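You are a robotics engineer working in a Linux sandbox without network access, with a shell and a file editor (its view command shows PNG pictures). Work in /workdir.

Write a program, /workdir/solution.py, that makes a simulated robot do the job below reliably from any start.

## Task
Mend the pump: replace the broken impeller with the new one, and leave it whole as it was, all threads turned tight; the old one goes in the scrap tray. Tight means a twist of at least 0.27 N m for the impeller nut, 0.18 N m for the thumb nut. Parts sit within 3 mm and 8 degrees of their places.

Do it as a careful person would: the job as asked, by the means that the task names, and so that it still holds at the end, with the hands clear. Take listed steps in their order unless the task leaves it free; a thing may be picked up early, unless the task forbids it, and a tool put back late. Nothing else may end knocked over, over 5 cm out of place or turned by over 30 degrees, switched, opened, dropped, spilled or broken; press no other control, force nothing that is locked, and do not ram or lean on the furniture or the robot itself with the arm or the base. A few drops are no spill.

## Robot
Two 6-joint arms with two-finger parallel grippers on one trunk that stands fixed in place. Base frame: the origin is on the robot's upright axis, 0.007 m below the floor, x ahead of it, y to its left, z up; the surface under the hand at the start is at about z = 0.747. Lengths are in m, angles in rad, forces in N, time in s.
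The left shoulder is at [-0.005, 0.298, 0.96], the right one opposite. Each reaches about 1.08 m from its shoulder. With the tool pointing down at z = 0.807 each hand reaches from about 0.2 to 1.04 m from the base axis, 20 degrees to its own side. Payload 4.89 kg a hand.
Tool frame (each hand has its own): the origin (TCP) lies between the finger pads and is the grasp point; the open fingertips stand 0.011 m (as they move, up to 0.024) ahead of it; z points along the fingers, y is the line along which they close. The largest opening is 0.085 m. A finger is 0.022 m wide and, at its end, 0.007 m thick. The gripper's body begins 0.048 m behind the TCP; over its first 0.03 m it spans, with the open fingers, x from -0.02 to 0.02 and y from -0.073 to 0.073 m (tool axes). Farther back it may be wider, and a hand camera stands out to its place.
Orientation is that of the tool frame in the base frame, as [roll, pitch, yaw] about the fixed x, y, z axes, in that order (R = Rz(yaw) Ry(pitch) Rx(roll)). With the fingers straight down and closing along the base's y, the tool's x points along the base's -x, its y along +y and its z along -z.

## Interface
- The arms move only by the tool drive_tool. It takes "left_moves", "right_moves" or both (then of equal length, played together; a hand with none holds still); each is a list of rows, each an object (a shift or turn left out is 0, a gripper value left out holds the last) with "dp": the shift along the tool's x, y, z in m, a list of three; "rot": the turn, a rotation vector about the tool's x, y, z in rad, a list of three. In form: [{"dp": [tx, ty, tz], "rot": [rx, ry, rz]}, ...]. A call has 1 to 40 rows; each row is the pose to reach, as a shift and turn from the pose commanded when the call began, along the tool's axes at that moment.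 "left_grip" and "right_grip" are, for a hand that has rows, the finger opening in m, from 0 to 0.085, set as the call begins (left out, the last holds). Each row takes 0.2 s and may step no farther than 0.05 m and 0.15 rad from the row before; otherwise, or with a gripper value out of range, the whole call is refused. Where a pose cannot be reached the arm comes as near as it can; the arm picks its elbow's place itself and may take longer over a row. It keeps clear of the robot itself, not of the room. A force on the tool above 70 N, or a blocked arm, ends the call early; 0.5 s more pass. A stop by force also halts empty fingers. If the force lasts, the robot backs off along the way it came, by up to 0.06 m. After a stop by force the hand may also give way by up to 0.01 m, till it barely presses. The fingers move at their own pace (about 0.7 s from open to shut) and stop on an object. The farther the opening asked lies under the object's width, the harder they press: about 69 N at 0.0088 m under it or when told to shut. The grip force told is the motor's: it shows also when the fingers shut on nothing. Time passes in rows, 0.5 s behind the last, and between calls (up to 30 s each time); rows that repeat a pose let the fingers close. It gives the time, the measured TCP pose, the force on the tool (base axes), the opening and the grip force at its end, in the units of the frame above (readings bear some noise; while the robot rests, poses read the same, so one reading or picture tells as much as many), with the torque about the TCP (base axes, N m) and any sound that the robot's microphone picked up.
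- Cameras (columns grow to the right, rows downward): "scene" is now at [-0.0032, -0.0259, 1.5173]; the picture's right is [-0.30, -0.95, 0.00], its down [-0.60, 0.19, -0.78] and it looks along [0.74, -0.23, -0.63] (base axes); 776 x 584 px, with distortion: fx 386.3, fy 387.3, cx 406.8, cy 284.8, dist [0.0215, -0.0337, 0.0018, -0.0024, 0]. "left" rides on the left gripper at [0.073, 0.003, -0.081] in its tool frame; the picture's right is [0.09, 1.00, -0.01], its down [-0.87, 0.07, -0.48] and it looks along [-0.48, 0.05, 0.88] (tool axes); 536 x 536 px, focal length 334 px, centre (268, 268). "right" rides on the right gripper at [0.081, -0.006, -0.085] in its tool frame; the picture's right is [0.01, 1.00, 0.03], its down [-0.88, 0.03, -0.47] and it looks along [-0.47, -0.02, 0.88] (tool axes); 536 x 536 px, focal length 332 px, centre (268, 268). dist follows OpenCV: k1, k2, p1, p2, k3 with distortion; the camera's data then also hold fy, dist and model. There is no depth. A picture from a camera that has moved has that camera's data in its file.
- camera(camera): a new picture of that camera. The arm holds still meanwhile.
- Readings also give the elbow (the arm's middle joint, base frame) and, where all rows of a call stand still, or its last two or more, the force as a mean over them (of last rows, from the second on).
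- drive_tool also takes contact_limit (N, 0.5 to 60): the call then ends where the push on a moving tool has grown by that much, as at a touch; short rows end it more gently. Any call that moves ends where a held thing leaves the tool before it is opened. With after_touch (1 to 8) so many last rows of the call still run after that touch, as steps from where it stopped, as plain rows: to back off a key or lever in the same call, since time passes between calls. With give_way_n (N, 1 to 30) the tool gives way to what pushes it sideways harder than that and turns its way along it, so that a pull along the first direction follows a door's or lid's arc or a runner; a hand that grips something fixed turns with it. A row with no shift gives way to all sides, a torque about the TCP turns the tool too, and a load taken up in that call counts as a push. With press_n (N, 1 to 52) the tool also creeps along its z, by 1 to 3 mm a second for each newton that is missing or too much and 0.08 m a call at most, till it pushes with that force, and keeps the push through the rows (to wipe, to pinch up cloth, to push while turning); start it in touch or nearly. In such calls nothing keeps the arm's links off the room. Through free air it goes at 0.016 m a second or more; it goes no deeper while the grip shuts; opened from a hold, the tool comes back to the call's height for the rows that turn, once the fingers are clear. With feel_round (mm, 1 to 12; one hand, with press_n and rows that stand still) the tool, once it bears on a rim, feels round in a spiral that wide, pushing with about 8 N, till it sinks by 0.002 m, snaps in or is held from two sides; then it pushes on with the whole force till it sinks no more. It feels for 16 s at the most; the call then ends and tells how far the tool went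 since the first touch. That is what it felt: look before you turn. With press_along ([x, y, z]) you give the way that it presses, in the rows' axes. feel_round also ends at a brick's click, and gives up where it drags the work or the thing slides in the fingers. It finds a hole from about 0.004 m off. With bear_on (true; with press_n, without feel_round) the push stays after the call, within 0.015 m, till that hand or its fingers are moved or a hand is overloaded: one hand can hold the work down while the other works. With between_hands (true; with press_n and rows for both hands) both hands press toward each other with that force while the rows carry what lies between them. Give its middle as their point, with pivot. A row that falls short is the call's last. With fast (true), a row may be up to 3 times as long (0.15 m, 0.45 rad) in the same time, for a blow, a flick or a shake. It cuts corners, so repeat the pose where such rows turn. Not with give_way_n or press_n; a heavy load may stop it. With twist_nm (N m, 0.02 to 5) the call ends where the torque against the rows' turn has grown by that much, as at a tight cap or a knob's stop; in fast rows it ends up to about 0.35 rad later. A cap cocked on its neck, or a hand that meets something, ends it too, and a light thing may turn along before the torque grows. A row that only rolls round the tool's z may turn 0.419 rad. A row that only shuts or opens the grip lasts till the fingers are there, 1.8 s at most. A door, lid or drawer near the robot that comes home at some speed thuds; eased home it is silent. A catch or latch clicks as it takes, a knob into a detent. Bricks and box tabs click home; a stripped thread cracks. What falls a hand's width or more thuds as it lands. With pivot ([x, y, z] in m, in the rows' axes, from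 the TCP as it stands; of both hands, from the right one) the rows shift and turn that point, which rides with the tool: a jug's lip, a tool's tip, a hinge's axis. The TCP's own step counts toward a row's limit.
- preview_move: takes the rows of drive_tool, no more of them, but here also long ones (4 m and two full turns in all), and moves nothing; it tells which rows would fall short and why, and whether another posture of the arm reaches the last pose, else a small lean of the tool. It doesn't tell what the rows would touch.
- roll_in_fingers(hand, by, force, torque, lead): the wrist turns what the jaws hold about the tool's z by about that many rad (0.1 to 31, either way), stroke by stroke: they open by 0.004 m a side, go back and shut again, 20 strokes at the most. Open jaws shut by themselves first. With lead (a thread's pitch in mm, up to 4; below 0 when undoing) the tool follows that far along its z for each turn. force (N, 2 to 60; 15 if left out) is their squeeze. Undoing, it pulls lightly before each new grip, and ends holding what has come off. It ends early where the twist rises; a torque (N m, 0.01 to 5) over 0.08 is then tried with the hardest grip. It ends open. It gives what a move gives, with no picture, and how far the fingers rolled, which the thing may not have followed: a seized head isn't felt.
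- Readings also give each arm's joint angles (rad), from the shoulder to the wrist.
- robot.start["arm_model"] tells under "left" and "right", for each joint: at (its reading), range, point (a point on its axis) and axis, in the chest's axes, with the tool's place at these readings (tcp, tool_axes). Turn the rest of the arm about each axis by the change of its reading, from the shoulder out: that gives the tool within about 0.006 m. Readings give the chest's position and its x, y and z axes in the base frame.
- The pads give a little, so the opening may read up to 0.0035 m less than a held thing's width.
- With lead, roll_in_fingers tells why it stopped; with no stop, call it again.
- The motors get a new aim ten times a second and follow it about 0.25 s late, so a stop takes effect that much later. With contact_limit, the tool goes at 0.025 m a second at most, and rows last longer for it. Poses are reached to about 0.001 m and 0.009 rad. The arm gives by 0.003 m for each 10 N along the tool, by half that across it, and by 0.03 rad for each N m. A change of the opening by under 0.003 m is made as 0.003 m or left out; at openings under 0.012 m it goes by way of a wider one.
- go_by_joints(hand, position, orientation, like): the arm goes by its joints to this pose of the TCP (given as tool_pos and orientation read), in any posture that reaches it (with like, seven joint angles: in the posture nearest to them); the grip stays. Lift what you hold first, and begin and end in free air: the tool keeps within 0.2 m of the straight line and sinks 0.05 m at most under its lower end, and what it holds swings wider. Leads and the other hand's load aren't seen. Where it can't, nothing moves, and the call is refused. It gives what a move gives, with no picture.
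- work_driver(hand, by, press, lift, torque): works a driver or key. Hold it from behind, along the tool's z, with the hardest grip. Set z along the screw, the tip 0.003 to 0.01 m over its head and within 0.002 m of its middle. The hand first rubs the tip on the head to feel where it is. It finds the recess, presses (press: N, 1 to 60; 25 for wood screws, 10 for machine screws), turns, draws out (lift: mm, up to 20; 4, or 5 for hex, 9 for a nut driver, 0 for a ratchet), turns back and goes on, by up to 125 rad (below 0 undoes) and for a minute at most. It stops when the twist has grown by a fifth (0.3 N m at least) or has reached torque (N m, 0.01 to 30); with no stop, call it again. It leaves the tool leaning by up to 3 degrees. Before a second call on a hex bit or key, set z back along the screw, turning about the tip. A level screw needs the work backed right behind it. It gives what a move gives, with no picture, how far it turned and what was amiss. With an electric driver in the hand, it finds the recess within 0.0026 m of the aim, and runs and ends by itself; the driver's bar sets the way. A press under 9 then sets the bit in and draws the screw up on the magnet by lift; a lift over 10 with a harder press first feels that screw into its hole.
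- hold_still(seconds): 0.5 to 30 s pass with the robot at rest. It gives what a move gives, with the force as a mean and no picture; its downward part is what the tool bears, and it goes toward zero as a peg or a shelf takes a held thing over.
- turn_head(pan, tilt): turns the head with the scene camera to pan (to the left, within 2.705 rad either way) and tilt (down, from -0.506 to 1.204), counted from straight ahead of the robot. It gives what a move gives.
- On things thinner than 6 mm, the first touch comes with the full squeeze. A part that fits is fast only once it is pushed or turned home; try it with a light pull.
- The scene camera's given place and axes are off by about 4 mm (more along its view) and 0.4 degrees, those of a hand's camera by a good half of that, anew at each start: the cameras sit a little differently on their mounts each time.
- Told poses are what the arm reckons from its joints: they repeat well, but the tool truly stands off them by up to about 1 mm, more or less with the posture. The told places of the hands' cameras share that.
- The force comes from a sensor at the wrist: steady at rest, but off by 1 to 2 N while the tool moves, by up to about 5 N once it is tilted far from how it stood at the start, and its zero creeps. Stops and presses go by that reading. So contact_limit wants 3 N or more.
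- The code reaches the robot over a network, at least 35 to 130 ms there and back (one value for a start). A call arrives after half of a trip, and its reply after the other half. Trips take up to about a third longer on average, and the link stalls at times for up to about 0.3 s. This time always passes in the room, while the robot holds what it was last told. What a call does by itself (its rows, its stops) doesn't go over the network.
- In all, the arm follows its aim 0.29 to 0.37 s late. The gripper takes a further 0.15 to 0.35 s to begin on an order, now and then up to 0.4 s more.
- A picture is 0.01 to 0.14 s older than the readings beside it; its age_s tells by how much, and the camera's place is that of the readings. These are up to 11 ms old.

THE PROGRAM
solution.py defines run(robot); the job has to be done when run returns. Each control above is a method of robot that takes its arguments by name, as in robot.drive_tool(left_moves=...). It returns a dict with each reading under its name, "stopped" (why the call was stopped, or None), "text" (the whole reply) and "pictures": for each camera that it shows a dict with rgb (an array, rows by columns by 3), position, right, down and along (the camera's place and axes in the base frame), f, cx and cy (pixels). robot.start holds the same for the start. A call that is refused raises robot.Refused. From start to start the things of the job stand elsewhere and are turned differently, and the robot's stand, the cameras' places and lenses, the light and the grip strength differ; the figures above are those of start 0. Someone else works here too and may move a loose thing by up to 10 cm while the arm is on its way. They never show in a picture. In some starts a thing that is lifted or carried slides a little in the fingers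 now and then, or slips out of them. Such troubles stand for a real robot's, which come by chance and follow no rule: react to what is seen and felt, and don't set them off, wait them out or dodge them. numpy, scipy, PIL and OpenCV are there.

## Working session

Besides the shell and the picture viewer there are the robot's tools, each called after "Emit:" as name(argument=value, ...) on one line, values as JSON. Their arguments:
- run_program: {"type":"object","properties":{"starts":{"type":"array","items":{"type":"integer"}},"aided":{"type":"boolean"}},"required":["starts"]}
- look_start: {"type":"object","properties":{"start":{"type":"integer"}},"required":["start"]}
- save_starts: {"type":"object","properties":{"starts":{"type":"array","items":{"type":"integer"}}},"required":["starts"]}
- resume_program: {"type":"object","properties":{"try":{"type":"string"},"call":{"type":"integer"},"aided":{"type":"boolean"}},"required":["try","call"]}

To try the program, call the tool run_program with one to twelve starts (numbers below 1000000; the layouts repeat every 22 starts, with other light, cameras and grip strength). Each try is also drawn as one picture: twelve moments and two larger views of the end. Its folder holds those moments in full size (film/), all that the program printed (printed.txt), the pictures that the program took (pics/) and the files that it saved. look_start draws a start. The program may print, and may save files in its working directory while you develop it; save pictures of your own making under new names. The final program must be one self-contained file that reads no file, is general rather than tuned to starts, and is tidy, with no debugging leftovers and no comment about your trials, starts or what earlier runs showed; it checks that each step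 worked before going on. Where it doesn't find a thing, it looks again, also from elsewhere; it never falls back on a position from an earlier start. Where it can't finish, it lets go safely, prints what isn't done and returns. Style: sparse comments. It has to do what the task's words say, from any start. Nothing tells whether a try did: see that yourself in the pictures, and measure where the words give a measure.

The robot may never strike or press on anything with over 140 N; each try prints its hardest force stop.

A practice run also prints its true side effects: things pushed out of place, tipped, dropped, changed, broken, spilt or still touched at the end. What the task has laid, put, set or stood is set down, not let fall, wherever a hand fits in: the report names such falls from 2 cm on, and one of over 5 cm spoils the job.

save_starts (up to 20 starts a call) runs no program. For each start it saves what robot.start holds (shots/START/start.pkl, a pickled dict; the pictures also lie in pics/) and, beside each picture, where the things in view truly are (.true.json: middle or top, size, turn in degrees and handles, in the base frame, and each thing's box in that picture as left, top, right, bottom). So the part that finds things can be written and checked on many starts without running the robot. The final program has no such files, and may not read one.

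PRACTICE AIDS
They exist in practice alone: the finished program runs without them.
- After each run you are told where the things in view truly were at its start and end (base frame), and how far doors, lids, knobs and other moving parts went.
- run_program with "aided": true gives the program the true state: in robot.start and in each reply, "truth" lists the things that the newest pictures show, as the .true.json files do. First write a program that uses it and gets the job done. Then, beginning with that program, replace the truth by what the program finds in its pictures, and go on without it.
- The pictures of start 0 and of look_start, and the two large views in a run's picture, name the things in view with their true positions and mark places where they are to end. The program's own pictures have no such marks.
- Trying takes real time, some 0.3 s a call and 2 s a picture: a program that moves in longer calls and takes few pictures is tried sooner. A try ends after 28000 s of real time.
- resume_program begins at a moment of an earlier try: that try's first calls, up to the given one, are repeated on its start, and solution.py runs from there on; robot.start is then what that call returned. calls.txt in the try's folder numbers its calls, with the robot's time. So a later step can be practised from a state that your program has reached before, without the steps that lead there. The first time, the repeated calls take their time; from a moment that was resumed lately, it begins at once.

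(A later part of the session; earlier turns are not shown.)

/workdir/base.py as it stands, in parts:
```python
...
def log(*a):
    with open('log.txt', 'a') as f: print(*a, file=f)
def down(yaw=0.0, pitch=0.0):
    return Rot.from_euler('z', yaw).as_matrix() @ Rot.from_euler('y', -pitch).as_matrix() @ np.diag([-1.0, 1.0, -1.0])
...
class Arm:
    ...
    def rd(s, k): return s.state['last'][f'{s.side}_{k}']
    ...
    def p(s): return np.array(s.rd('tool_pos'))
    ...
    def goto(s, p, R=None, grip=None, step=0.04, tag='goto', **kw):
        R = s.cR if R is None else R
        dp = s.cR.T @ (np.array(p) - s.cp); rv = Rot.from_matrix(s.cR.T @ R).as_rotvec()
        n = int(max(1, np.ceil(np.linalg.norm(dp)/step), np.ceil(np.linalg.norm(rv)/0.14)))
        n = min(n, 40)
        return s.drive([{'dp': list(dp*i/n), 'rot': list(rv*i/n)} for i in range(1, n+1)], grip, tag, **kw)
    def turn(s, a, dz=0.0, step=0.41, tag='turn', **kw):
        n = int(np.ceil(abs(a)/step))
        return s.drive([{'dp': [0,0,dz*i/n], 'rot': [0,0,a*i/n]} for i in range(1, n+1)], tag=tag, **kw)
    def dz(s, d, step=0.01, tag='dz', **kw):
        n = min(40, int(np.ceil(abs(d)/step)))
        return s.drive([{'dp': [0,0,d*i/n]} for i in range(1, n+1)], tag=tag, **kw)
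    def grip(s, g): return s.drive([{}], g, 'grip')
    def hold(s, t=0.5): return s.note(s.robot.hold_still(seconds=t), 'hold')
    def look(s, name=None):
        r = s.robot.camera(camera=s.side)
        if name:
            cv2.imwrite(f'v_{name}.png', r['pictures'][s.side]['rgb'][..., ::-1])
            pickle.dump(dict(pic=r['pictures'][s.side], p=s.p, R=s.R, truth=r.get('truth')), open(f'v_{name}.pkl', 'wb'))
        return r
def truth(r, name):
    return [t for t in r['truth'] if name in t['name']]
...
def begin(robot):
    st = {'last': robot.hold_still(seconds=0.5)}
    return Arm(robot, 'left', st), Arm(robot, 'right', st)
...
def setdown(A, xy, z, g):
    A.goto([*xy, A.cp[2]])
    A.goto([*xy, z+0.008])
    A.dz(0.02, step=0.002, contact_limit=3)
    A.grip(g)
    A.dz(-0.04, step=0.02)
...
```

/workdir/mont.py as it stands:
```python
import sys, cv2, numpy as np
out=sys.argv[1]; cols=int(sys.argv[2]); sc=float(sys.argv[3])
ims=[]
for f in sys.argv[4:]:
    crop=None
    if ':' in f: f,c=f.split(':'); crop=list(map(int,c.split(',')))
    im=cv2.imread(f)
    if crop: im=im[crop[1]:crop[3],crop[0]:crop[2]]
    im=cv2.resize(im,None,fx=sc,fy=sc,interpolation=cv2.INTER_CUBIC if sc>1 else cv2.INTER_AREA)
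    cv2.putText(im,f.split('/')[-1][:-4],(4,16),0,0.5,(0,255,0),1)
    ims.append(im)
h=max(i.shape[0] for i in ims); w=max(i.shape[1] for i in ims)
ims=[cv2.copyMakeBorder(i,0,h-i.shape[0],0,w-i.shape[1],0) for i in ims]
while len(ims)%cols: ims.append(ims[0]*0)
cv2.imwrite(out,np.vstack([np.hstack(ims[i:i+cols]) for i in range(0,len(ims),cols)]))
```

```bash
cd /workdir; D=$(ls -d runs/* | tail -1); cat $D/log.txt | grep -v 'goto' | grep -v 'force on the tool changed' | grep -v '^\[dz' | cut -c1-170 | sed -E 's/\] [0-9]+ t=[0-9.]+ r / /; s/ yaw=[-0-9.]+ q6=[-0-9.]+//; s/ T=\[[^]]*\]//'
```

```text
[touch p=[0.5008,-0.2205,0.7581] e=[ 8 -5  0] z=[0 2] F=[-0.5,0.7,0.2] gap=0.0252 gf=0.1
TEST 0.0012 0.021 [0.541, -0.219] -105.0
[at p=[0.5419,-0.2193,0.7594] e=[ 9 -3  1] z=[0 2] F=[-0.8,0.6,0.1] gap=0.0344 gf=0.1
[grip p=[0.542,-0.2193,0.7611] e=[10 -3 18] z=[2 2] F=[-1.3,0.7,4.4] gap=0.0212 gf=0.1
    T impeller washer [0.542, -0.219, 0.736] [0.026, 0.026, 0.003] -106.0 0 [0.734, 0.737]
TEST 0.0008 0.021 [0.542, -0.219] -106.0
[at p=[0.5431,-0.2193,0.7586] e=[11 -3 -3] z=[0 2] F=[-0.9,1.0,0.3] gap=0.0344 gf=0.1
[grip p=[0.5436,-0.2193,0.7606] e=[16 -3 17] z=[3 4] F=[-1.2,-1.3,6.8] gap=0.022 gf=7.0
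      > stopped in row 3 (right hand): the held thing left the tool
    T impeller washer [0.542, -0.217, 0.736] [0.026, 0.026, 0.003] -108.0 0 [0.734, 0.737]
TEST 0.0005 0.021 [0.542, -0.215] -108.0
[at p=[0.5428,-0.2154,0.7575] e=[  8  -4 -11] z=[2 4] F=[-0.8,0.6,0.0] gap=0.0344 gf=0.0
[grip p=[0.5431,-0.2155,0.758] e=[11 -5 -6] z=[2 2] F=[-0.4,0.7,2.9] gap=0.0244 gf=17.4
    T impeller washer [0.542, -0.215, 0.765] [0.026, 0.026, 0.003] -109.0 0 [0.764, 0.767]
TEST 0.0002 0.021 [0.542, -0.215] -112.0
[at p=[0.5426,-0.2157,0.7587] e=[ 6 -7  4] z=[2 2] F=[-0.1,0.9,-0.1] gap=0.0344 gf=0.1
[grip p=[0.5426,-0.2157,0.7588] e=[ 6 -7  5] z=[2 2] F=[-0.8,1.0,-0.2] gap=0.024 gf=18.1
    T impeller washer [0.542, -0.216, 0.765] [0.026, 0.026, 0.003] -112.0 0 [0.764, 0.767]
TEST 0.0012 0.018 [0.543, -0.216] -112.0
[at p=[0.5437,-0.2166,0.7591] e=[ 7 -6 -2] z=[2 2] F=[-0.3,1.6,-0.8] gap=0.0344 gf=0.1
[grip p=[0.5441,-0.2162,0.7613] e=[11 -2 20] z=[5 4] F=[-1.8,0.7,5.4] gap=0.0156 gf=0.1
    T impeller washer [0.544, -0.212, 0.736] [0.026, 0.026, 0.003] -113.0 0 [0.734, 0.737]
TEST 0.0008 0.018 [0.544, -0.212] -112.0
[at p=[0.5448,-0.2128,0.7584] e=[ 8 -8 -5] z=[5 4] F=[-0.6,1.1,-0.3] gap=0.0336 gf=0.1
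[grip p=[0.5448,-0.2128,0.7584] e=[ 8 -8 -5] z=[5 4] F=[-0.4,1.3,-0.6] gap=0.024 gf=25.3
    T impeller washer [0.545, -0.213, 0.766] [0.026, 0.026, 0.003] -112.0 0 [0.765, 0.768]
TEST 0.0005 0.018 [0.545, -0.213] -112.0
[at p=[0.5458,-0.2139,0.7585] e=[ 8 -9 -1] z=[3 4] F=[-0.3,1.4,-0.1] gap=0.0344 gf=0.1
[grip p=[0.5458,-0.2139,0.7585] e=[ 8 -9 -1] z=[3 4] F=[-0.4,1.0,0.0] gap=0.024 gf=26.2
    T impeller washer [0.545, -0.214, 0.766] [0.026, 0.026, 0.003] -112.0 0 [0.764, 0.767]
TEST 0.0018 0.018 [0.545, -0.214] -112.0
[at p=[0.5462,-0.2148,0.7596] e=[12 -8 -3] z=[3 4] F=[-0.6,1.2,-0.2] gap=0.0344 gf=0.1
[grip p=[0.5462,-0.2146,0.761] e=[12 -6 11] z=[-2  7] F=[-0.7,0.7,3.1] gap=0.0184 gf=0.1
    T impeller washer [0.545, -0.21, 0.736] [0.026, 0.026, 0.003] -112.0 0 [0.734, 0.737]
TEST 0.001 0.0 [0.546, -0.21] -112.0
[at p=[0.5468,-0.2108,0.7586] e=[ 8 -8 -5] z=[-1  8] F=[-0.3,0.7,-0.1] gap=0.0336 gf=0.0
[grip p=[0.5471,-0.2106,0.7609] e=[11 -6 18] z=[0 8] F=[-0.9,1.4,6.0] gap=0.0 gf=34.7
      > stopped in row 3 (right hand): the held thing left the tool
    T impeller washer [0.546, -0.202, 0.736] [0.026, 0.026, 0.003] -111.0 0 [0.734, 0.737]
TEST -0.0005 0.021 [0.547, -0.198] -112.0
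[at p=[0.5477,-0.1986,0.7577] e=[ 7 -6  1] z=[0 6] F=[-1.1,0.5,0.9] gap=0.034 gf=0.2
[grip p=[0.5477,-0.1987,0.7582] e=[ 7 -7  6] z=[0 4] F=[-0.7,0.0,2.5] gap=0.024 gf=16.9
    T impeller washer [0.546, -0.199, 0.764] [0.026, 0.026, 0.003] -112.0 0 [0.763, 0.766]
```

```bash
cd /workdir; cat > e8.py <<'EOF'
def run(robot):
    L, A = begin(robot)
    L.goto([0.5, 0.35, 1.1])
    xy = [0.8368, -0.0172]
    A.goto([*xy, 0.95], down(), grip=0.036)
    A.turn(-2.9 - A.q6, tag='goto')
    A.goto([*xy, 0.906], step=0.01)
    A.grip(0.0)
    def sh():
        r = A.look()
        log('   nut yaw', [t['yaw'] for t in truth(r, 'thumb')], 'pump', [(t['centre'], t['yaw']) for t in truth(r, 'spare')])
    sh()
    A.turn(5.8, 0.0009, twist_nm=0.12); sh()
    A.hold()
    A.grip(0.036); A.turn(-2.0 - A.q6, tag='goto'); A.grip(0.0); sh()
    for k in range(14):
        A.turn(0.06, step=0.02); sh()
        if A.rd('ft_torque')[2] > 0.5: break
    A.grip(0.036); sh(); A.turn(-2.0 - A.q6, tag='goto'); A.grip(0.0); sh()
    A.turn(1.2, step=0.03, twist_nm=0.3); sh()
    A.grip(0.036); sh()
    A.dz(-0.05, tag='goto')
    A.goto([0.82, -0.077, 0.956], down(), grip=0.06); A.hold()
    A.goto([0.82, -0.077, 0.906], step=0.01); A.grip(0.0)
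    for i in range(5):
        A.dz(-0.002)
    A.hold(); sh()
    A.dz(0.012, step=0.001); sh()
    A.grip(0.06)
EOF
cat base.py e8.py > solution.py
```

```text
(no output)
```

Emit:
run_program(starts=[1], aided=true)

```text
start 1: the program ran to its end; ended at 60 s after 56 calls; force stops 0; side effects: the hand isn't clear of sp cover; picture: runs/011_start1/film.png
truly, at the start (base frame, m): spare sump pump middle [0.83, -0.08, 0.813], turned -105.0 degrees; new impeller middle [0.751, -0.353, 0.745], turned 6.0 degrees; intake cover middle [0.82, -0.077, 0.873], turned -105.0 degrees; impeller nut middle [0.82, -0.077, 0.887], turned -105.0 degrees; thumb nut middle [0.837, -0.017, 0.882], turned 135.0 degrees; thumb nut middle [0.804, -0.137, 0.882], turned -105.0 degrees; scrap top [0.795, 0.139, 0.738], turned -68.0 degrees; scrap tray middle [0.795, 0.139, 0.748], turned -68.0 degrees; sump pump leaflet middle [0.99, -0.362, 0.864], turned -96.0 degrees
truly, at the end (base frame, m): spare sump pump middle [0.83, -0.08, 0.813], turned -105.0 degrees; intake cover middle [0.821, -0.077, 0.873], turned -105.0 degrees; impeller nut middle [0.821, -0.077, 0.887], turned -105.0 degrees; thumb nut middle [0.837, -0.017, 0.882], turned -138.0 degrees; thumb nut middle [0.804, -0.137, 0.882], turned -105.0 degrees; scrap top [0.795, 0.139, 0.738], turned -68.0 degrees; scrap tray middle [0.795, 0.139, 0.748], turned -68.0 degrees; sump pump leaflet middle [0.99, -0.362, 0.864], turned -96.0 degrees
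```

```bash
cd /workdir; D=$(ls -d runs/* | tail -1); cat $D/log.txt | grep -v 'goto' | grep -v 'force on the tool changed' | cut -c1-170 | sed -E 's/\] [0-9]+ t=[0-9.]+ r / /; s/ z=\[[^]]*\] yaw=[-0-9.]+//' | tr '\n' '~' | sed 's/~   nut/ nut/g' | tr '~' '\n'
```

```text
[grip p=[0.8371,-0.0173,0.9057] e=[ 3 -1 -3] q6=-2.901 F=[-0.3,3.1,0.4] T=[-0.06,-0.07,0.01] gap=0.026 gf=45.1 nut yaw [135.0, -105.0] pump [([0.83, -0.08, 0.813], -105.0)]
[turn p=[0.8366,-0.017,0.9052] e=[-2  2  0] q6=1.34 F=[-0.5,1.1,0.3] T=[-0.07,0.0,-0.12] gap=0.026 gf=45.2
      > stopped in row 13 (right hand): the torque grew by the amount asked nut yaw [-108.0, -105.0] pump [([0.83, -0.08, 0.813], -105.0)]
[hold p=[0.8365,-0.017,0.9052] e=[-3  2  0] q6=1.328 F=[-0.3,0.6,0.1] T=[-0.02,-0.04,-0.07] gap=0.026 gf=44.9
[grip p=[0.8366,-0.017,0.9051] e=[-2  2 -1] q6=1.328 F=[-0.5,0.3,0.2] T=[-0.03,-0.08,0.0] gap=0.0356 gf=0.0
[grip p=[0.8363,-0.0168,0.9053] e=[-5  4  1] q6=-2.004 F=[0.1,0.3,0.9] T=[-0.06,0.0,0.02] gap=0.0248 gf=44.5 nut yaw [-108.0, -105.0] pump [([0.83, -0.08, 0.813], -105.0)]
[turn p=[0.8364,-0.0168,0.9053] e=[-4  4  1] q6=-1.943 F=[0.1,0.5,0.0] T=[-0.24,0.26,0.14] gap=0.0248 gf=44.3 nut yaw [-111.0, -105.0] pump [([0.83, -0.08, 0.813], -105.0)]
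[turn p=[0.8364,-0.0168,0.9053] e=[-4  4  1] q6=-1.885 F=[0.5,0.7,-0.4] T=[-0.05,0.0,0.22] gap=0.0248 gf=45.2 nut yaw [-115.0, -105.0] pump [([0.83, -0.08, 0.813], -105.0)]
[turn p=[0.8364,-0.0168,0.9053] e=[-4  4  1] q6=-1.827 F=[-0.4,0.3,0.3] T=[0.04,-0.03,0.25] gap=0.0248 gf=44.3 nut yaw [-118.0, -105.0] pump [([0.83, -0.08, 0.813], -105.0)]
[turn p=[0.8365,-0.0167,0.9053] e=[-3  5  1] q6=-1.772 F=[-0.4,0.2,0.9] T=[-0.1,-0.2,0.27] gap=0.0248 gf=44.9 nut yaw [-121.0, -105.0] pump [([0.83, -0.08, 0.813], -105.0)]
[turn p=[0.8365,-0.0167,0.9053] e=[-3  5  1] q6=-1.71 F=[0.3,1.1,0.2] T=[-0.08,-0.06,0.35] gap=0.0248 gf=44.8 nut yaw [-125.0, -105.0] pump [([0.83, -0.08, 0.813], -105.0)]
[turn p=[0.8366,-0.0167,0.9053] e=[-2  5  1] q6=-1.651 F=[-0.8,-0.5,0.5] T=[0.01,-0.08,0.34] gap=0.0248 gf=44.5 nut yaw [-128.0, -105.0] pump [([0.83, -0.08, 0.813], -105.0)]
[turn p=[0.8366,-0.0167,0.9053] e=[-2  5  1] q6=-1.595 F=[-0.1,0.0,0.6] T=[-0.02,0.09,0.46] gap=0.0248 gf=44.6 nut yaw [-131.0, -105.0] pump [([0.83, -0.08, 0.813], -105.0)]
[turn p=[0.8367,-0.0167,0.9053] e=[-1  5  1] q6=-1.534 F=[0.1,0.8,0.4] T=[-0.13,-0.02,0.47] gap=0.0248 gf=44.6 nut yaw [-135.0, -105.0] pump [([0.83, -0.08, 0.813], -105.0)]
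[turn p=[0.8368,-0.0167,0.9053] e=[0 5 1] q6=-1.48 F=[0.3,1.2,0.2] T=[-0.12,-0.04,0.52] gap=0.0248 gf=44.9 nut yaw [-138.0, -105.0] pump [([0.83, -0.08, 0.813], -105.0)]
[grip p=[0.8368,-0.0167,0.9053] e=[0 5 1] q6=-1.461 F=[-0.5,1.4,0.3] T=[-0.21,-0.07,0.0] gap=0.0356 gf=0.1 nut yaw [-138.0, -105.0] pump [([0.83, -0.08, 0.813], -105.0)]
[grip p=[0.8366,-0.0169,0.9053] e=[-2  3  1] q6=-2.002 F=[-0.8,-0.1,0.2] T=[-0.01,0.03,0.01] gap=0.026 gf=45.1 nut yaw [-138.0, -105.0] pump [([0.83, -0.08, 0.813], -106.0)]
[turn p=[0.8366,-0.0168,0.9053] e=[-2  4  0] q6=-1.981 F=[0.3,1.4,-0.1] T=[-0.24,0.2,-0.48] gap=0.026 gf=44.8
      > stopped in row 2 (right hand): the torque grew by the amount asked nut yaw [-138.0, -105.0] pump [([0.83, -0.08, 0.813], -105.0)]
[grip p=[0.8366,-0.0168,0.9053] e=[-2  4  0] q6=-2.0 F=[0.1,1.0,-0.8] T=[-0.14,0.01,0.01] gap=0.0356 gf=0.1 nut yaw [-138.0, -105.0] pump [([0.83, -0.08, 0.813], -105.0)]
[hold p=[0.8216,-0.077,0.9563] e=[16  0  3] q6=0.239 F=[-0.8,0.6,0.0] T=[-0.08,-0.12,0.0] gap=0.06 gf=0.0
[grip p=[0.8213,-0.0774,0.9064] e=[13 -4  4] q6=0.239 F=[-0.4,-0.5,1.0] T=[-0.14,-0.09,-0.03] gap=0.0408 gf=44.1
[dz p=[0.8214,-0.0774,0.9064] e=[ 14  -4 -16] q6=0.239 F=[-0.7,0.3,-2.9] T=[0.03,-0.1,0.05] gap=0.0408 gf=44.0
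[dz p=[0.8213,-0.0774,0.9064] e=[ 13  -4 -36] q6=0.239 F=[0.1,-0.1,-9.9] T=[-0.09,-0.05,-0.03] gap=0.0408 gf=44.1
[dz p=[0.8214,-0.0774,0.9064] e=[ 14  -4 -56] q6=0.239 F=[-1.1,-0.4,-15.0] T=[0.06,-0.08,-0.01] gap=0.0408 gf=43.6
[dz p=[0.8218,-0.0773,0.907] e=[ 18  -3 -70] q6=0.239 F=[0.0,0.1,-19.7] T=[-0.01,0.0,0.0] gap=0.0408 gf=43.4
[dz p=[0.8213,-0.0771,0.9093] e=[ 13  -1 -67] q6=0.239 F=[-0.1,0.9,-20.7] T=[-0.11,-0.05,-0.01] gap=0.0408 gf=43.9
[hold p=[0.8215,-0.0772,0.9091] e=[ 15  -2 -69] q6=0.239 F=[-0.1,0.7,-20.7] T=[-0.1,-0.01,0.0] gap=0.0408 gf=43.7 nut yaw [-138.0, -105.0] pump [([0.83, -0.08, 0.816], -105.0)]
[dz p=[0.8217,-0.0772,0.9064] e=[17 -2 24] q6=0.239 F=[-3.5,0.0,-0.6] T=[-0.17,0.0,0.03] gap=0.0408 gf=44.2 nut yaw [-138.0, -105.0] pump [([0.83, -0.08, 0.813], -105.0)]
[grip p=[0.8213,-0.0767,0.9048] e=[13  3  8] q6=0.239 F=[-0.2,0.6,1.0] T=[-0.08,-0.03,0.0] gap=0.06 gf=0.0
```

Emit:
save_starts(starts=[22,23,24,35,42,43,44,45,100,101,102,103,104,105,106,107,108,109,110,111])

```text
shots/22: start.pkl, pics/000_scene.true.json, pics/000_right.true.json, pics/000_left.true.json
shots/23: start.pkl, pics/000_scene.true.json, pics/000_right.true.json, pics/000_left.true.json
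shots/24: start.pkl, pics/000_scene.true.json, pics/000_right.true.json, pics/000_left.true.json
shots/35: start.pkl, pics/000_scene.true.json, pics/000_right.true.json, pics/000_left.true.json
shots/42: start.pkl, pics/000_scene.true.json, pics/000_right.true.json, pics/000_left.true.json
shots/43: start.pkl, pics/000_scene.true.json, pics/000_right.true.json, pics/000_left.true.json
shots/44: start.pkl, pics/000_scene.true.json, pics/000_right.true.json, pics/000_left.true.json
shots/45: start.pkl, pics/000_scene.true.json, pics/000_right.true.json, pics/000_left.true.json
shots/100: start.pkl, pics/000_scene.true.json, pics/000_right.true.json, pics/000_left.true.json
shots/101: start.pkl, pics/000_scene.true.json, pics/000_right.true.json, pics/000_left.true.json
shots/102: start.pkl, pics/000_scene.true.json, pics/000_right.true.json, pics/000_left.true.json
shots/103: start.pkl, pics/000_scene.true.json, pics/000_right.true.json, pics/000_left.true.json
shots/104: start.pkl, pics/000_scene.true.json, pics/000_right.true.json, pics/000_left.true.json
shots/105: start.pkl, pics/000_scene.true.json, pics/000_right.true.json, pics/000_left.true.json
shots/106: start.pkl, pics/000_scene.true.json, pics/000_right.true.json, pics/000_left.true.json
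shots/107: start.pkl, pics/000_scene.true.json, pics/000_right.true.json, pics/000_left.true.json
shots/108: start.pkl, pics/000_scene.true.json, pics/000_right.true.json, pics/000_left.true.json
shots/109: start.pkl, pics/000_scene.true.json, pics/000_right.true.json, pics/000_left.true.json
shots/110: start.pkl, pics/000_scene.true.json, pics/000_right.true.json, pics/000_left.true.json
shots/111: start.pkl, pics/000_scene.true.json, pics/000_right.true.json, pics/000_left.true.json
```

```bash
cd /workdir; cat > tr.py <<'EOF'
import json, glob, os, numpy as np
def things(s):
    out={}
    for f in sorted(glob.glob(f'shots/{s}/pics/*.true.json')):
        for t in json.load(open(f))['things']:
            out[(t['name'],str(t.get('centre',t.get('top'))))]=t
    return list(out.values())
def get(s,n): return [t for t in things(s) if t['name']==n]
S=sorted(int(d) for d in os.listdir('shots'))
EOF
python3 -c "
from tr import *
def r(p): return '%.2f/%.2f'%(np.hypot(p[0]-.06,p[1]-.42),np.hypot(p[0]-.06,p[1]+.42))
for s in sorted(S,key=lambda s:(s%22,s)):
    c=get(s,'intake cover')[0]; n=get(s,'thumb nut'); i=get(s,'new impeller')[0]; t=get(s,'scrap')[0]
    print(s%22,s,c['centre'][:2],c['yaw'],get(s,'spare sump pump')[0]['size'][2],i['foot_top_z'][0],'nuts',*[r(k['centre']) for k in n],'imp',r(i['centre']),i['tilt'],'tray',r(t['top']))
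"
```

```text
0 0 [0.785, -0.293] -104.0 0.159 0.747 nuts 0.99/0.76 1.05/0.71 imp 1.16/0.69 0 tray 0.96/0.95
0 22 [0.785, -0.293] -104.0 0.159 0.747 nuts 0.99/0.76 1.05/0.71 imp 1.16/0.69 0 tray 0.96/0.95
0 44 [0.785, -0.293] -104.0 0.159 0.747 nuts 0.99/0.76 1.05/0.71 imp 1.16/0.69 0 tray 0.96/0.95
0 110 [0.785, -0.293] -104.0 0.159 0.747 nuts 0.99/0.76 1.05/0.71 imp 1.16/0.69 0 tray 0.96/0.95
1 1 [0.82, -0.077] -105.0 0.159 0.734 nuts 0.89/0.88 0.93/0.80 imp 1.04/0.69 0 tray 0.79/0.92
1 23 [0.82, -0.077] -105.0 0.159 0.734 nuts 0.89/0.88 0.93/0.80 imp 1.04/0.69 0 tray 0.79/0.92
1 45 [0.82, -0.077] -105.0 0.159 0.734 nuts 0.89/0.88 0.93/0.80 imp 1.04/0.69 0 tray 0.79/0.92
1 111 [0.82, -0.077] -105.0 0.159 0.734 nuts 0.89/0.88 0.93/0.80 imp 1.04/0.69 0 tray 0.79/0.92
2 2 [0.733, 0.1] -86.0 0.155 0.731 nuts 0.72/0.89 0.78/0.82 imp 0.92/0.78 0 tray 0.71/1.09
2 24 [0.733, 0.1] -86.0 0.155 0.731 nuts 0.72/0.89 0.78/0.82 imp 0.92/0.78 0 tray 0.71/1.09
3 3 [0.815, -0.017] -88.0 0.151 0.733 nuts 0.84/0.88 0.91/0.83 imp 1.04/0.84 0 tray 0.81/1.06
4 4 [0.711, -0.236] -102.0 0.147 0.739 nuts 0.89/0.71 0.96/0.65 imp 1.09/0.65 0 tray 0.88/0.87
5 5 [0.769, -0.019] -88.0 0.15 0.742 nuts 0.80/0.84 0.87/0.79 imp 0.99/0.75 0 tray 0.77/1.03
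6 6 [0.75, -0.12] -100.0 0.147 0.746 nuts 0.85/0.79 0.90/0.72 imp 1.01/0.66 0 tray 0.82/0.98
7 7 [0.776, -0.182] -100.0 0.154 0.733 nuts 0.91/0.79 0.97/0.73 imp 1.08/0.69 0 tray 0.87/0.94
8 8 [0.659, -0.18] -103.0 0.151 0.74 nuts 0.82/0.68 0.88/0.61 imp 1.01/0.59 0 tray 0.81/0.90
9 9 [0.764, -0.119] -97.0 0.149 0.734 nuts 0.86/0.80 0.92/0.74 imp 1.03/0.69 0 tray 0.85/1.01
10 10 [0.835, 0.005] -100.0 0.159 0.743 nuts 0.86/0.92 0.90/0.85 imp 1.06/0.77 0 tray 0.78/0.97
11 11 [0.649, -0.204] -102.0 0.158 0.739 nuts 0.82/0.66 0.89/0.60 imp 1.02/0.56 0 tray 0.81/0.83
12 12 [0.711, 0.025] -91.0 0.156 0.736 nuts 0.73/0.83 0.79/0.75 imp 0.91/0.69 0 tray 0.71/1.03
12 100 [0.711, 0.025] -91.0 0.156 0.736 nuts 0.73/0.83 0.79/0.75 imp 0.91/0.69 0 tray 0.71/1.03
13 13 [0.858, -0.057] -91.0 0.159 0.747 nuts 0.90/0.91 0.96/0.85 imp 1.11/0.86 0 tray 0.87/1.09
13 35 [0.858, -0.057] -91.0 0.159 0.747 nuts 0.90/0.91 0.96/0.85 imp 1.11/0.86 0 tray 0.87/1.09
13 101 [0.858, -0.057] -91.0 0.159 0.747 nuts 0.90/0.91 0.96/0.85 imp 1.11/0.86 0 tray 0.87/1.09
14 14 [0.694, -0.062] -88.0 0.153 0.736 nuts 0.76/0.76 0.84/0.70 imp 0.96/0.70 0 tray 0.73/0.95
14 102 [0.694, -0.062] -88.0 0.153 0.736 nuts 0.76/0.76 0.84/0.70 imp 0.96/0.70 0 tray 0.73/0.95
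15 15 [0.733, 0.159] -81.0 0.147 0.735 nuts 0.69/0.92 0.75/0.86 imp 0.88/0.80 0 tray 0.70/1.11
15 103 [0.733, 0.16] -81.0 0.147 0.735 nuts 0.69/0.92 0.75/0.86 imp 0.88/0.80 0 tray 0.70/1.11
16 16 [0.707, 0.076] -81.0 0.153 0.743 nuts 0.70/0.85 0.77/0.79 imp 0.90/0.75 0 tray 0.66/0.97
16 104 [0.707, 0.076] -81.0 0.153 0.743 nuts 0.70/0.85 0.77/0.79 imp 0.90/0.75 0 tray 0.66/0.97
17 17 [0.73, -0.168] -100.0 0.152 0.748 nuts 0.86/0.75 0.92/0.69 imp 1.02/0.68 0 tray 0.79/0.94
17 105 [0.73, -0.169] -100.0 0.152 0.748 nuts 0.86/0.75 0.92/0.69 imp 1.02/0.68 0 tray 0.79/0.94
18 18 [0.706, -0.059] -85.0 0.15 0.739 nuts 0.77/0.77 0.84/0.72 imp 0.99/0.71 0 tray 0.71/0.91
18 106 [0.706, -0.059] -85.0 0.15 0.739 nuts 0.77/0.77 0.84/0.72 imp 0.99/0.71 0 tray 0.71/0.91
19 19 [0.779, 0.043] -76.0 0.152 0.749 nuts 0.77/0.88 0.85/0.84 imp 1.00/0.82 0 tray 0.72/1.04
19 107 [0.779, 0.043] -76.0 0.152 0.749 nuts 0.77/0.88 0.85/0.84 imp 1.00/0.82 0 tray 0.72/1.04
20 20 [0.9, -0.236] -114.0 0.157 0.742 nuts 1.05/0.90 1.08/0.82 imp 1.22/0.79 0 tray 0.93/0.93
20 42 [0.9, -0.236] -114.0 0.157 0.742 nuts 1.05/0.90 1.08/0.82 imp 1.22/0.79 0 tray 0.93/0.93
20 108 [0.9, -0.236] -114.0 0.157 0.742 nuts 1.05/0.90 1.08/0.82 imp 1.22/0.79 0 tray 0.93/0.93
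21 21 [0.848, 0.022] -88.0 0.158 0.73 nuts 0.85/0.93 0.92/0.88 imp 1.04/0.86 0 tray 0.83/1.11
21 43 [0.848, 0.022] -88.0 0.158 0.73 nuts 0.85/0.93 0.92/0.88 imp 1.04/0.86 0 tray 0.83/1.11
21 109 [0.848, 0.022] -88.0 0.158 0.73 nuts 0.85/0.93 0.92/0.88 imp 1.04/0.86 0 tray 0.83/1.11
```

```bash
cd /workdir; cat > e9.py <<'EOF'
def run(robot):
    L, Rr = begin(robot)
    S = robot.start
    cov = truth(S, 'intake cover')[0]; c = np.array(cov['centre'][:2]); yaw = np.radians(cov['yaw']+90)
    ni = truth(S, 'new impeller')[0]; zt = ni['foot_top_z'][0]
    nuts = truth(S, 'thumb'); top = nuts[0]['foot_top_z'][1]
    B = {'left': np.array([.06,.42]), 'right': np.array([.06,-.42])}
    far = {k: max(np.linalg.norm(np.array(n['centre'][:2])-b) for n in nuts) for k, b in B.items()}
    A, H = (Rr, L) if far['right'] < max(0.85, far['left']) else (L, Rr)
    def park(h): h.goto([0.45, 0.5 if h is L else -0.62, 1.05], down())
    park(H)
    u = (c-B[A.side]); u /= np.linalg.norm(u)
    A.goto([*(c-0.07*u), zt+0.235], down(yaw))
    A.look('far')
    A.goto([*c, top+0.06])
    q0 = A.q6
    qs = [q0+k*np.pi/2 for k in range(-4,5) if abs(q0+k*np.pi/2) < 3.0]
    for i, q in enumerate(qs):
        A.turn(q-A.q6); A.look(f'cal{i}')
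    A.turn(q0-A.q6)
    A.goto([*(c-0.2*u), top+0.06])
    if A is L: park(L)
    xy = ni['centre'][:2]
    Rr.goto([xy[0]-0.05, xy[1], zt+0.22], down())
    Rr.goto([xy[0]-0.05, xy[1], zt+0.16], down())
    xy = truth(Rr.look('imp_far'), 'new')[0]['centre'][:2]
    Rr.goto([*xy, zt+0.07], grip=0.034)
    xy = truth(Rr.look('imp_near'), 'new')[0]['centre'][:2]
    Rr.goto([*xy, zt+0.07])
    Rr.goto([*xy, zt+0.037], step=0.01)
    Rr.grip(0.012)
    Rr.look('imp_hand0')
    Rr.dz(-0.17, step=0.02)
    Rr.look('imp_hand1')
    Rr.goto([c[0]-0.2, c[1]-0.1, zt+0.21], step=0.02)
    Rr.look('imp_hand2')
    setdown(Rr, [c[0]-0.2, c[1]-0.1], zt+0.037, 0.034)
    Rr.look('imp_down')
    Rr.dz(-0.15, step=0.04); park(Rr)
    t = np.array(truth(S, 'scrap')[0]['top'][:2])
    L.goto([t[0]-0.14, t[1]+0.02, zt+0.24], down())
    L.look('tray')
    r = robot.camera(camera='scene')
    pickle.dump(dict(pic=r['pictures']['scene'], truth=r['truth']), open('v_scene.pkl','wb'))
EOF
cat base.py e9.py > solution.py
```

```text
(no output)
```

Emit:
run_program(starts=[0,2,3,4,9,13,15,17,19,21], aided=true)

```text
start 0: the program ran to its end; ended at 51 s after 39 calls; force stops 0; side effects: none; picture: runs/013_start0/film.png
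truly, at the start (base frame, m): spare sump pump middle [0.795, -0.295, 0.826], turned -104.0 degrees; new impeller middle [0.74, -0.519, 0.758], turned -9.0 degrees; intake cover middle [0.785, -0.293, 0.886], turned -104.0 degrees; impeller nut middle [0.785, -0.293, 0.9], turned -104.0 degrees; thumb nut middle [0.8, -0.233, 0.896], turned 110.0 degrees; thumb nut middle [0.77, -0.353, 0.894], turned -104.0 degrees; scrap top [0.921, -0.007, 0.751], turned -109.0 degrees
truly, at the end (base frame, m): spare sump pump middle [0.795, -0.295, 0.826], turned -104.0 degrees; new impeller middle [0.584, -0.393, 0.758], turned -10.0 degrees; intake cover middle [0.785, -0.293, 0.886], turned -104.0 degrees; thumb nut middle [0.8, -0.233, 0.896], turned 110.0 degrees; thumb nut middle [0.77, -0.353, 0.894], turned -104.0 degrees; scrap top [0.921, -0.007, 0.751], turned -109.0 degrees; scrap tray middle [0.921, -0.007, 0.759], turned -109.0 degrees

start 2: the program ran to its end; ended at 53 s after 40 calls; force stops 0; side effects: none; picture: runs/013_start2/film.png
truly, at the start (base frame, m): spare sump pump middle [0.743, 0.101, 0.809], turned -86.0 degrees; new impeller middle [0.79, -0.145, 0.742], turned 96.0 degrees; intake cover middle [0.733, 0.1, 0.867], turned -86.0 degrees; thumb nut middle [0.729, 0.161, 0.875], turned -86.0 degrees; thumb nut middle [0.737, 0.04, 0.875], turned -86.0 degrees; scrap top [0.773, 0.405, 0.735], turned -108.0 degrees
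truly, at the end (base frame, m): spare sump pump middle [0.743, 0.101, 0.809], turned -86.0 degrees; new impeller middle [0.534, 0.0, 0.742], turned 96.0 degrees; intake cover middle [0.733, 0.1, 0.867], turned -86.0 degrees; thumb nut middle [0.729, 0.161, 0.875], turned -86.0 degrees; thumb nut middle [0.737, 0.04, 0.875], turned -86.0 degrees; scrap tray middle [0.773, 0.405, 0.744], turned -108.0 degrees

start 3: the program ran to its end; ended at 49 s after 39 calls; force stops 0; side effects: none; picture: runs/013_start3/film.png
truly, at the start (base frame, m): spare sump pump middle [0.824, -0.017, 0.809], turned -88.0 degrees; new impeller middle [0.874, -0.232, 0.744], turned 106.0 degrees; intake cover middle [0.815, -0.017, 0.866], turned -88.0 degrees; thumb nut middle [0.812, 0.042, 0.875], turned -153.0 degrees; thumb nut middle [0.817, -0.077, 0.874], turned -88.0 degrees; scrap top [0.859, 0.27, 0.738], turned -94.0 degrees
truly, at the end (base frame, m): spare sump pump middle [0.824, -0.017, 0.809], turned -88.0 degrees; new impeller middle [0.615, -0.116, 0.744], turned 108.0 degrees; intake cover middle [0.815, -0.017, 0.866], turned -88.0 degrees; thumb nut middle [0.812, 0.042, 0.875], turned -153.0 degrees; thumb nut middle [0.817, -0.077, 0.874], turned -88.0 degrees; scrap top [0.859, 0.27, 0.738], turned -94.0 degrees; scrap tray middle [0.859, 0.27, 0.747], turned -94.0 degrees

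start 4: the program ran to its end; ended at 49 s after 39 calls; force stops 0; side effects: none; picture: runs/013_start4/film.png
truly, at the start (base frame, m): spare sump pump middle [0.72, -0.238, 0.812], turned -102.0 degrees; new impeller middle [0.71, -0.455, 0.749], turned 166.0 degrees; intake cover middle [0.711, -0.236, 0.867], turned -102.0 degrees; thumb nut middle [0.723, -0.18, 0.876], turned -169.0 degrees; thumb nut middle [0.699, -0.292, 0.875], turned -102.0 degrees; scrap top [0.825, -0.015, 0.742], turned -133.0 degrees
truly, at the end (base frame, m): spare sump pump middle [0.72, -0.238, 0.812], turned -102.0 degrees; new impeller middle [0.512, -0.336, 0.749], turned 165.0 degrees; intake cover middle [0.711, -0.236, 0.867], turned -102.0 degrees; thumb nut middle [0.723, -0.18, 0.876], turned -169.0 degrees; thumb nut middle [0.699, -0.292, 0.875], turned -102.0 degrees; scrap top [0.825, -0.015, 0.742], turned -133.0 degrees; scrap tray middle [0.825, -0.015, 0.751], turned -133.0 degrees

start 9: the program ran to its end; ended at 46 s after 39 calls; force stops 0; side effects: none; picture: runs/013_start9/film.png
truly, at the start (base frame, m): spare sump pump middle [0.773, -0.12, 0.808], turned -97.0 degrees; new impeller middle [0.746, -0.349, 0.744], turned -7.0 degrees; intake cover middle [0.764, -0.119, 0.865], turned -97.0 degrees; thumb nut middle [0.771, -0.061, 0.873], turned 82.0 degrees; thumb nut middle [0.757, -0.177, 0.873], turned -97.0 degrees; scrap top [0.876, 0.178, 0.738], turned -69.0 degrees
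truly, at the end (base frame, m): spare sump pump middle [0.773, -0.12, 0.808], turned -97.0 degrees; new impeller middle [0.564, -0.219, 0.744], turned -7.0 degrees; intake cover middle [0.764, -0.119, 0.865], turned -97.0 degrees; thumb nut middle [0.771, -0.061, 0.873], turned 82.0 degrees; thumb nut middle [0.757, -0.177, 0.873], turned -97.0 degrees; scrap top [0.876, 0.178, 0.738], turned -69.0 degrees; scrap tray middle [0.876, 0.178, 0.747], turned -69.0 degrees

start 13: the program ran to its end; ended at 51 s after 39 calls; force stops 0; side effects: none; picture: runs/013_start13/film.png
truly, at the start (base frame, m): spare sump pump middle [0.868, -0.057, 0.826], turned -91.0 degrees; new impeller middle [0.907, -0.295, 0.758], turned -84.0 degrees; intake cover middle [0.858, -0.057, 0.886], turned -91.0 degrees; thumb nut middle [0.859, 0.005, 0.895], turned 50.0 degrees; thumb nut middle [0.856, -0.119, 0.894], turned -91.0 degrees; scrap top [0.911, 0.256, 0.75], turned -96.0 degrees
truly, at the end (base frame, m): spare sump pump middle [0.868, -0.057, 0.826], turned -91.0 degrees; new impeller middle [0.658, -0.157, 0.758], turned -83.0 degrees; intake cover middle [0.858, -0.057, 0.886], turned -91.0 degrees; thumb nut middle [0.859, 0.005, 0.895], turned 50.0 degrees; thumb nut middle [0.856, -0.119, 0.894], turned -91.0 degrees; scrap top [0.911, 0.256, 0.75], turned -96.0 degrees; scrap tray middle [0.911, 0.256, 0.759], turned -96.0 degrees

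start 15: the program ran to its end; ended at 54 s after 40 calls; force stops 0; side effects: none; picture: runs/013_start15/film.png
truly, at the start (base frame, m): spare sump pump middle [0.742, 0.161, 0.809], turned -81.0 degrees; new impeller middle [0.783, -0.073, 0.746], turned 12.0 degrees; intake cover middle [0.733, 0.159, 0.864], turned -81.0 degrees; thumb nut middle [0.724, 0.216, 0.872], turned -81.0 degrees; thumb nut middle [0.742, 0.103, 0.872], turned -81.0 degrees; scrap top [0.761, 0.44, 0.74], turned -74.0 degrees; scrap tray middle [0.761, 0.44, 0.749], turned -74.0 degrees
truly, at the end (base frame, m): spare sump pump middle [0.742, 0.161, 0.809], turned -81.0 degrees; new impeller middle [0.533, 0.058, 0.746], turned 12.0 degrees; intake cover middle [0.733, 0.159, 0.864], turned -81.0 degrees; thumb nut middle [0.724, 0.216, 0.872], turned -81.0 degrees; thumb nut middle [0.742, 0.103, 0.872], turned -81.0 degrees; scrap top [0.761, 0.44, 0.74], turned -74.0 degrees; scrap tray middle [0.761, 0.44, 0.749], turned -74.0 degrees

start 17: the program ran to its end; ended at 45 s after 39 calls; force stops 0; side effects: none; picture: runs/013_start17/film.png
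truly, at the start (base frame, m): spare sump pump middle [0.739, -0.17, 0.824], turned -100.0 degrees; new impeller middle [0.733, -0.346, 0.759], turned -11.0 degrees; intake cover middle [0.73, -0.168, 0.881], turned -100.0 degrees; impeller nut middle [0.73, -0.168, 0.895], turned -100.0 degrees; thumb nut middle [0.741, -0.11, 0.889], turned -100.0 degrees; thumb nut middle [0.719, -0.227, 0.89], turned 39.0 degrees; scrap top [0.804, 0.147, 0.752], turned -100.0 degrees; sump pump leaflet middle [0.972, -0.459, 0.871], turned -90.0 degrees; scrap tray middle [0.804, 0.147, 0.761], turned -100.0 degrees
truly, at the end (base frame, m): spare sump pump middle [0.739, -0.17, 0.824], turned -100.0 degrees; new impeller middle [0.53, -0.268, 0.759], turned -12.0 degrees; intake cover middle [0.73, -0.168, 0.881], turned -100.0 degrees; thumb nut middle [0.741, -0.11, 0.889], turned -100.0 degrees; thumb nut middle [0.719, -0.227, 0.89], turned 39.0 degrees; scrap top [0.804, 0.147, 0.752], turned -100.0 degrees; scrap tray middle [0.804, 0.147, 0.761], turned -100.0 degrees

start 19: the program ran to its end; ended at 48 s after 40 calls; force stops 0; side effects: none; picture: runs/013_start19/film.png
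truly, at the start (base frame, m): spare sump pump middle [0.788, 0.045, 0.825], turned -76.0 degrees; new impeller middle [0.849, -0.192, 0.76], turned 24.0 degrees; intake cover middle [0.779, 0.043, 0.883], turned -76.0 degrees; impeller nut middle [0.779, 0.043, 0.897], turned -170.0 degrees; thumb nut middle [0.765, 0.101, 0.891], turned -76.0 degrees; thumb nut middle [0.793, -0.015, 0.892], turned 91.0 degrees; scrap top [0.771, 0.337, 0.754], turned -100.0 degrees; scrap tray middle [0.771, 0.337, 0.763], turned -100.0 degrees
truly, at the end (base frame, m): spare sump pump middle [0.788, 0.045, 0.825], turned -76.0 degrees; new impeller middle [0.849, -0.192, 0.76], turned 24.0 degrees; intake cover middle [0.779, 0.043, 0.883], turned -76.0 degrees; thumb nut middle [0.765, 0.101, 0.891], turned -76.0 degrees; scrap top [0.771, 0.337, 0.754], turned -100.0 degrees

start 21: the program ran to its end; ended at 49 s after 40 calls; force stops 0; side effects: none; picture: runs/013_start21/film.png
truly, at the start (base frame, m): spare sump pump middle [0.858, 0.023, 0.809], turned -88.0 degrees; new impeller middle [0.891, -0.199, 0.741], turned -117.0 degrees; intake cover middle [0.848, 0.022, 0.868], turned -88.0 degrees; thumb nut middle [0.846, 0.084, 0.877], turned 96.0 degrees; thumb nut middle [0.851, -0.04, 0.877], turned 160.0 degrees; scrap top [0.883, 0.32, 0.734], turned -84.0 degrees
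truly, at the end (base frame, m): spare sump pump middle [0.858, 0.023, 0.809], turned -88.0 degrees; new impeller middle [0.891, -0.199, 0.741], turned -117.0 degrees; intake cover middle [0.848, 0.022, 0.868], turned -88.0 degrees; thumb nut middle [0.846, 0.084, 0.877], turned 96.0 degrees; thumb nut middle [0.851, -0.04, 0.877], turned 160.0 degrees; scrap top [0.883, 0.32, 0.734], turned -84.0 degrees; scrap tray middle [0.883, 0.32, 0.743], turned -84.0 degrees
```

```bash
cd /workdir; for D in $(ls -d runs/* | tail -10); do echo $D $(tail -1 $D/log.txt | cut -c1-22) $(stat -c %y $D/log.txt | cut -c12-19) $(grep '>' $D/log.txt | grep -v 'force on the tool changed'); done
```

```text
runs/013_start0 [goto] 62 t=50.5 l p=[ 04:39:51
runs/013_start13 [goto] 63 t=50.2 l p=[ 04:39:06
runs/013_start15 [goto] 55 t=53.9 l p=[ 04:41:06
runs/013_start17 [goto] 54 t=45.1 l p=[ 04:40:06
runs/013_start19 [goto] 49 t=48.0 l p=[ 04:40:41
runs/013_start2 [goto] 64 t=52.8 l p=[ 04:39:06
runs/013_start21 [goto] 52 t=48.5 l p=[ 04:38:49
runs/013_start3 [goto] 59 t=48.4 l p=[ 04:39:06
runs/013_start4 [goto] 60 t=48.8 l p=[ 04:40:12
runs/013_start9 [goto] 56 t=46.0 l p=[ 04:40:10
```

```bash
cd /workdir; for s in 19 21; do sed -n 12,21p runs/013_start$s/log.txt | cut -c1-165 | sed -E 's/ T=\[[^]]*\]//'; echo; done;  python3 mont.py tmp/a.png 6 0.6 $(for s in 19 21 9; do for n in far cal0 imp_far imp_near imp_hand0 imp_hand1; do echo runs/013_start$s/v_$n.png; done; done)
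```

```text
[goto] 25 t=24.1 r p=[0.799,-0.1921,0.9091] e=[ 0 -1  1] z=[0 1] yaw=0.001 q6=0.126 F=[0.1,-0.2,0.8] gap=0.0851 gf=0.0
[goto] 27 t=26.1 r p=[0.8149,-0.1923,0.8807] e=[-341   -3  617] z=[0 1] yaw=0.001 q6=0.122 F=[-0.2,-0.8,0.8] gap=0.0346 gf=0.1
[goto] 29 t=27.1 r p=[0.8149,-0.1922,0.8808] e=[-341   -2  618] z=[0 1] yaw=0.001 q6=0.122 F=[0.1,-0.7,0.7] gap=0.0346 gf=0.1
[goto] 30 t=28.1 r p=[0.8149,-0.1922,0.8808] e=[-341   -2  948] z=[0 1] yaw=0.001 q6=0.122 F=[-0.1,-0.9,0.7] gap=0.0346 gf=0.1
[grip] 31 t=29.4 r p=[0.8148,-0.1922,0.8808] e=[-342   -2  948] z=[0 1] yaw=0.001 q6=0.122 F=[-0.2,-0.6,0.7] gap=0.0125 gf=0.1
[dz] 33 t=32.0 r p=[0.8146,-0.1925,1.0505] e=[-344   -5  945] z=[0 1] yaw=0.001 q6=0.122 F=[0.5,-0.5,-0.2] gap=0.0125 gf=0.0
[goto] 36 t=34.3 r p=[0.7068,-0.1386,1.0519] e=[1278 -816  929] z=[0 1] yaw=0.001 q6=0.22 F=[0.2,0.2,0.2] gap=0.0125 gf=0.0
[goto] 37 t=35.3 r p=[0.707,-0.1388,1.0519] e=[1280 -818  929] z=[0 1] yaw=0.001 q6=0.22 F=[0.0,0.0,0.1] gap=0.0125 gf=0.0
[goto] 38 t=36.9 r p=[0.7078,-0.1386,0.9358] e=[1288 -816 1418] z=[0 1] yaw=0.001 q6=0.22 F=[0.5,-0.1,-0.9] gap=0.0125 gf=0.1
[dz] 39 t=38.0 r p=[0.7078,-0.1386,0.9362] e=[1288 -816 1622] z=[0 1] yaw=0.001 q6=0.22 F=[0.7,0.3,-0.4] gap=0.0125 gf=0.0

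[goto] 24 t=23.4 r p=[0.8407,-0.1995,0.9283] e=[ -3  -5 383] z=[-2 -2] yaw=0.002 q6=0.108 F=[0.4,-0.4,-0.4] gap=0.0853 gf=0.1
[goto] 27 t=25.1 r p=[0.8406,-0.1995,0.9285] e=[-504   -5 1285] z=[-2 -2] yaw=0.002 q6=0.108 F=[0.3,-0.2,-0.1] gap=0.034 gf=0.0
[goto] 29 t=26.2 r p=[0.8407,-0.1995,0.9285] e=[-503   -5 1285] z=[-2 -2] yaw=0.002 q6=0.108 F=[-0.1,-0.3,-0.2] gap=0.034 gf=0.0
[goto] 29 t=27.1 r p=[0.8407,-0.1995,0.9285] e=[-503   -5 1615] z=[-2 -2] yaw=0.002 q6=0.108 F=[0.1,0.0,0.0] gap=0.034 gf=0.0
[grip] 31 t=28.7 r p=[0.8406,-0.1995,0.9285] e=[-504   -5 1615] z=[-2 -2] yaw=0.002 q6=0.108 F=[0.3,-0.2,-0.3] gap=0.0119 gf=0.0
[dz] 33 t=31.1 r p=[0.8412,-0.1994,1.0747] e=[-498   -4 1377] z=[-2 -2] yaw=0.002 q6=0.108 F=[0.3,-0.4,-0.9] gap=0.0119 gf=0.1
[goto] 38 t=34.8 r p=[0.5978,-0.078,1.0778] e=[-502    0 1378] z=[ 0 -2] yaw=0.002 q6=0.354 F=[-0.6,-0.5,-0.6] gap=0.0119 gf=0.0
[goto] 39 t=35.8 r p=[0.598,-0.0782,1.0779] e=[-500   -2 1379] z=[-2 -2] yaw=0.002 q6=0.353 F=[-0.3,-0.7,-0.7] gap=0.0119 gf=0.1
[goto] 40 t=36.8 r p=[0.5982,-0.0782,1.0655] e=[-498   -2 2905] z=[-2 -2] yaw=0.002 q6=0.353 F=[0.3,-0.5,-0.8] gap=0.0119 gf=0.1
[dz] 42 t=37.9 r p=[0.5981,-0.0782,1.0656] e=[-499   -2 3106] z=[-2 -2] yaw=0.002 q6=0.353 F=[0.2,-0.3,-0.6] gap=0.0119 gf=0.2
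```

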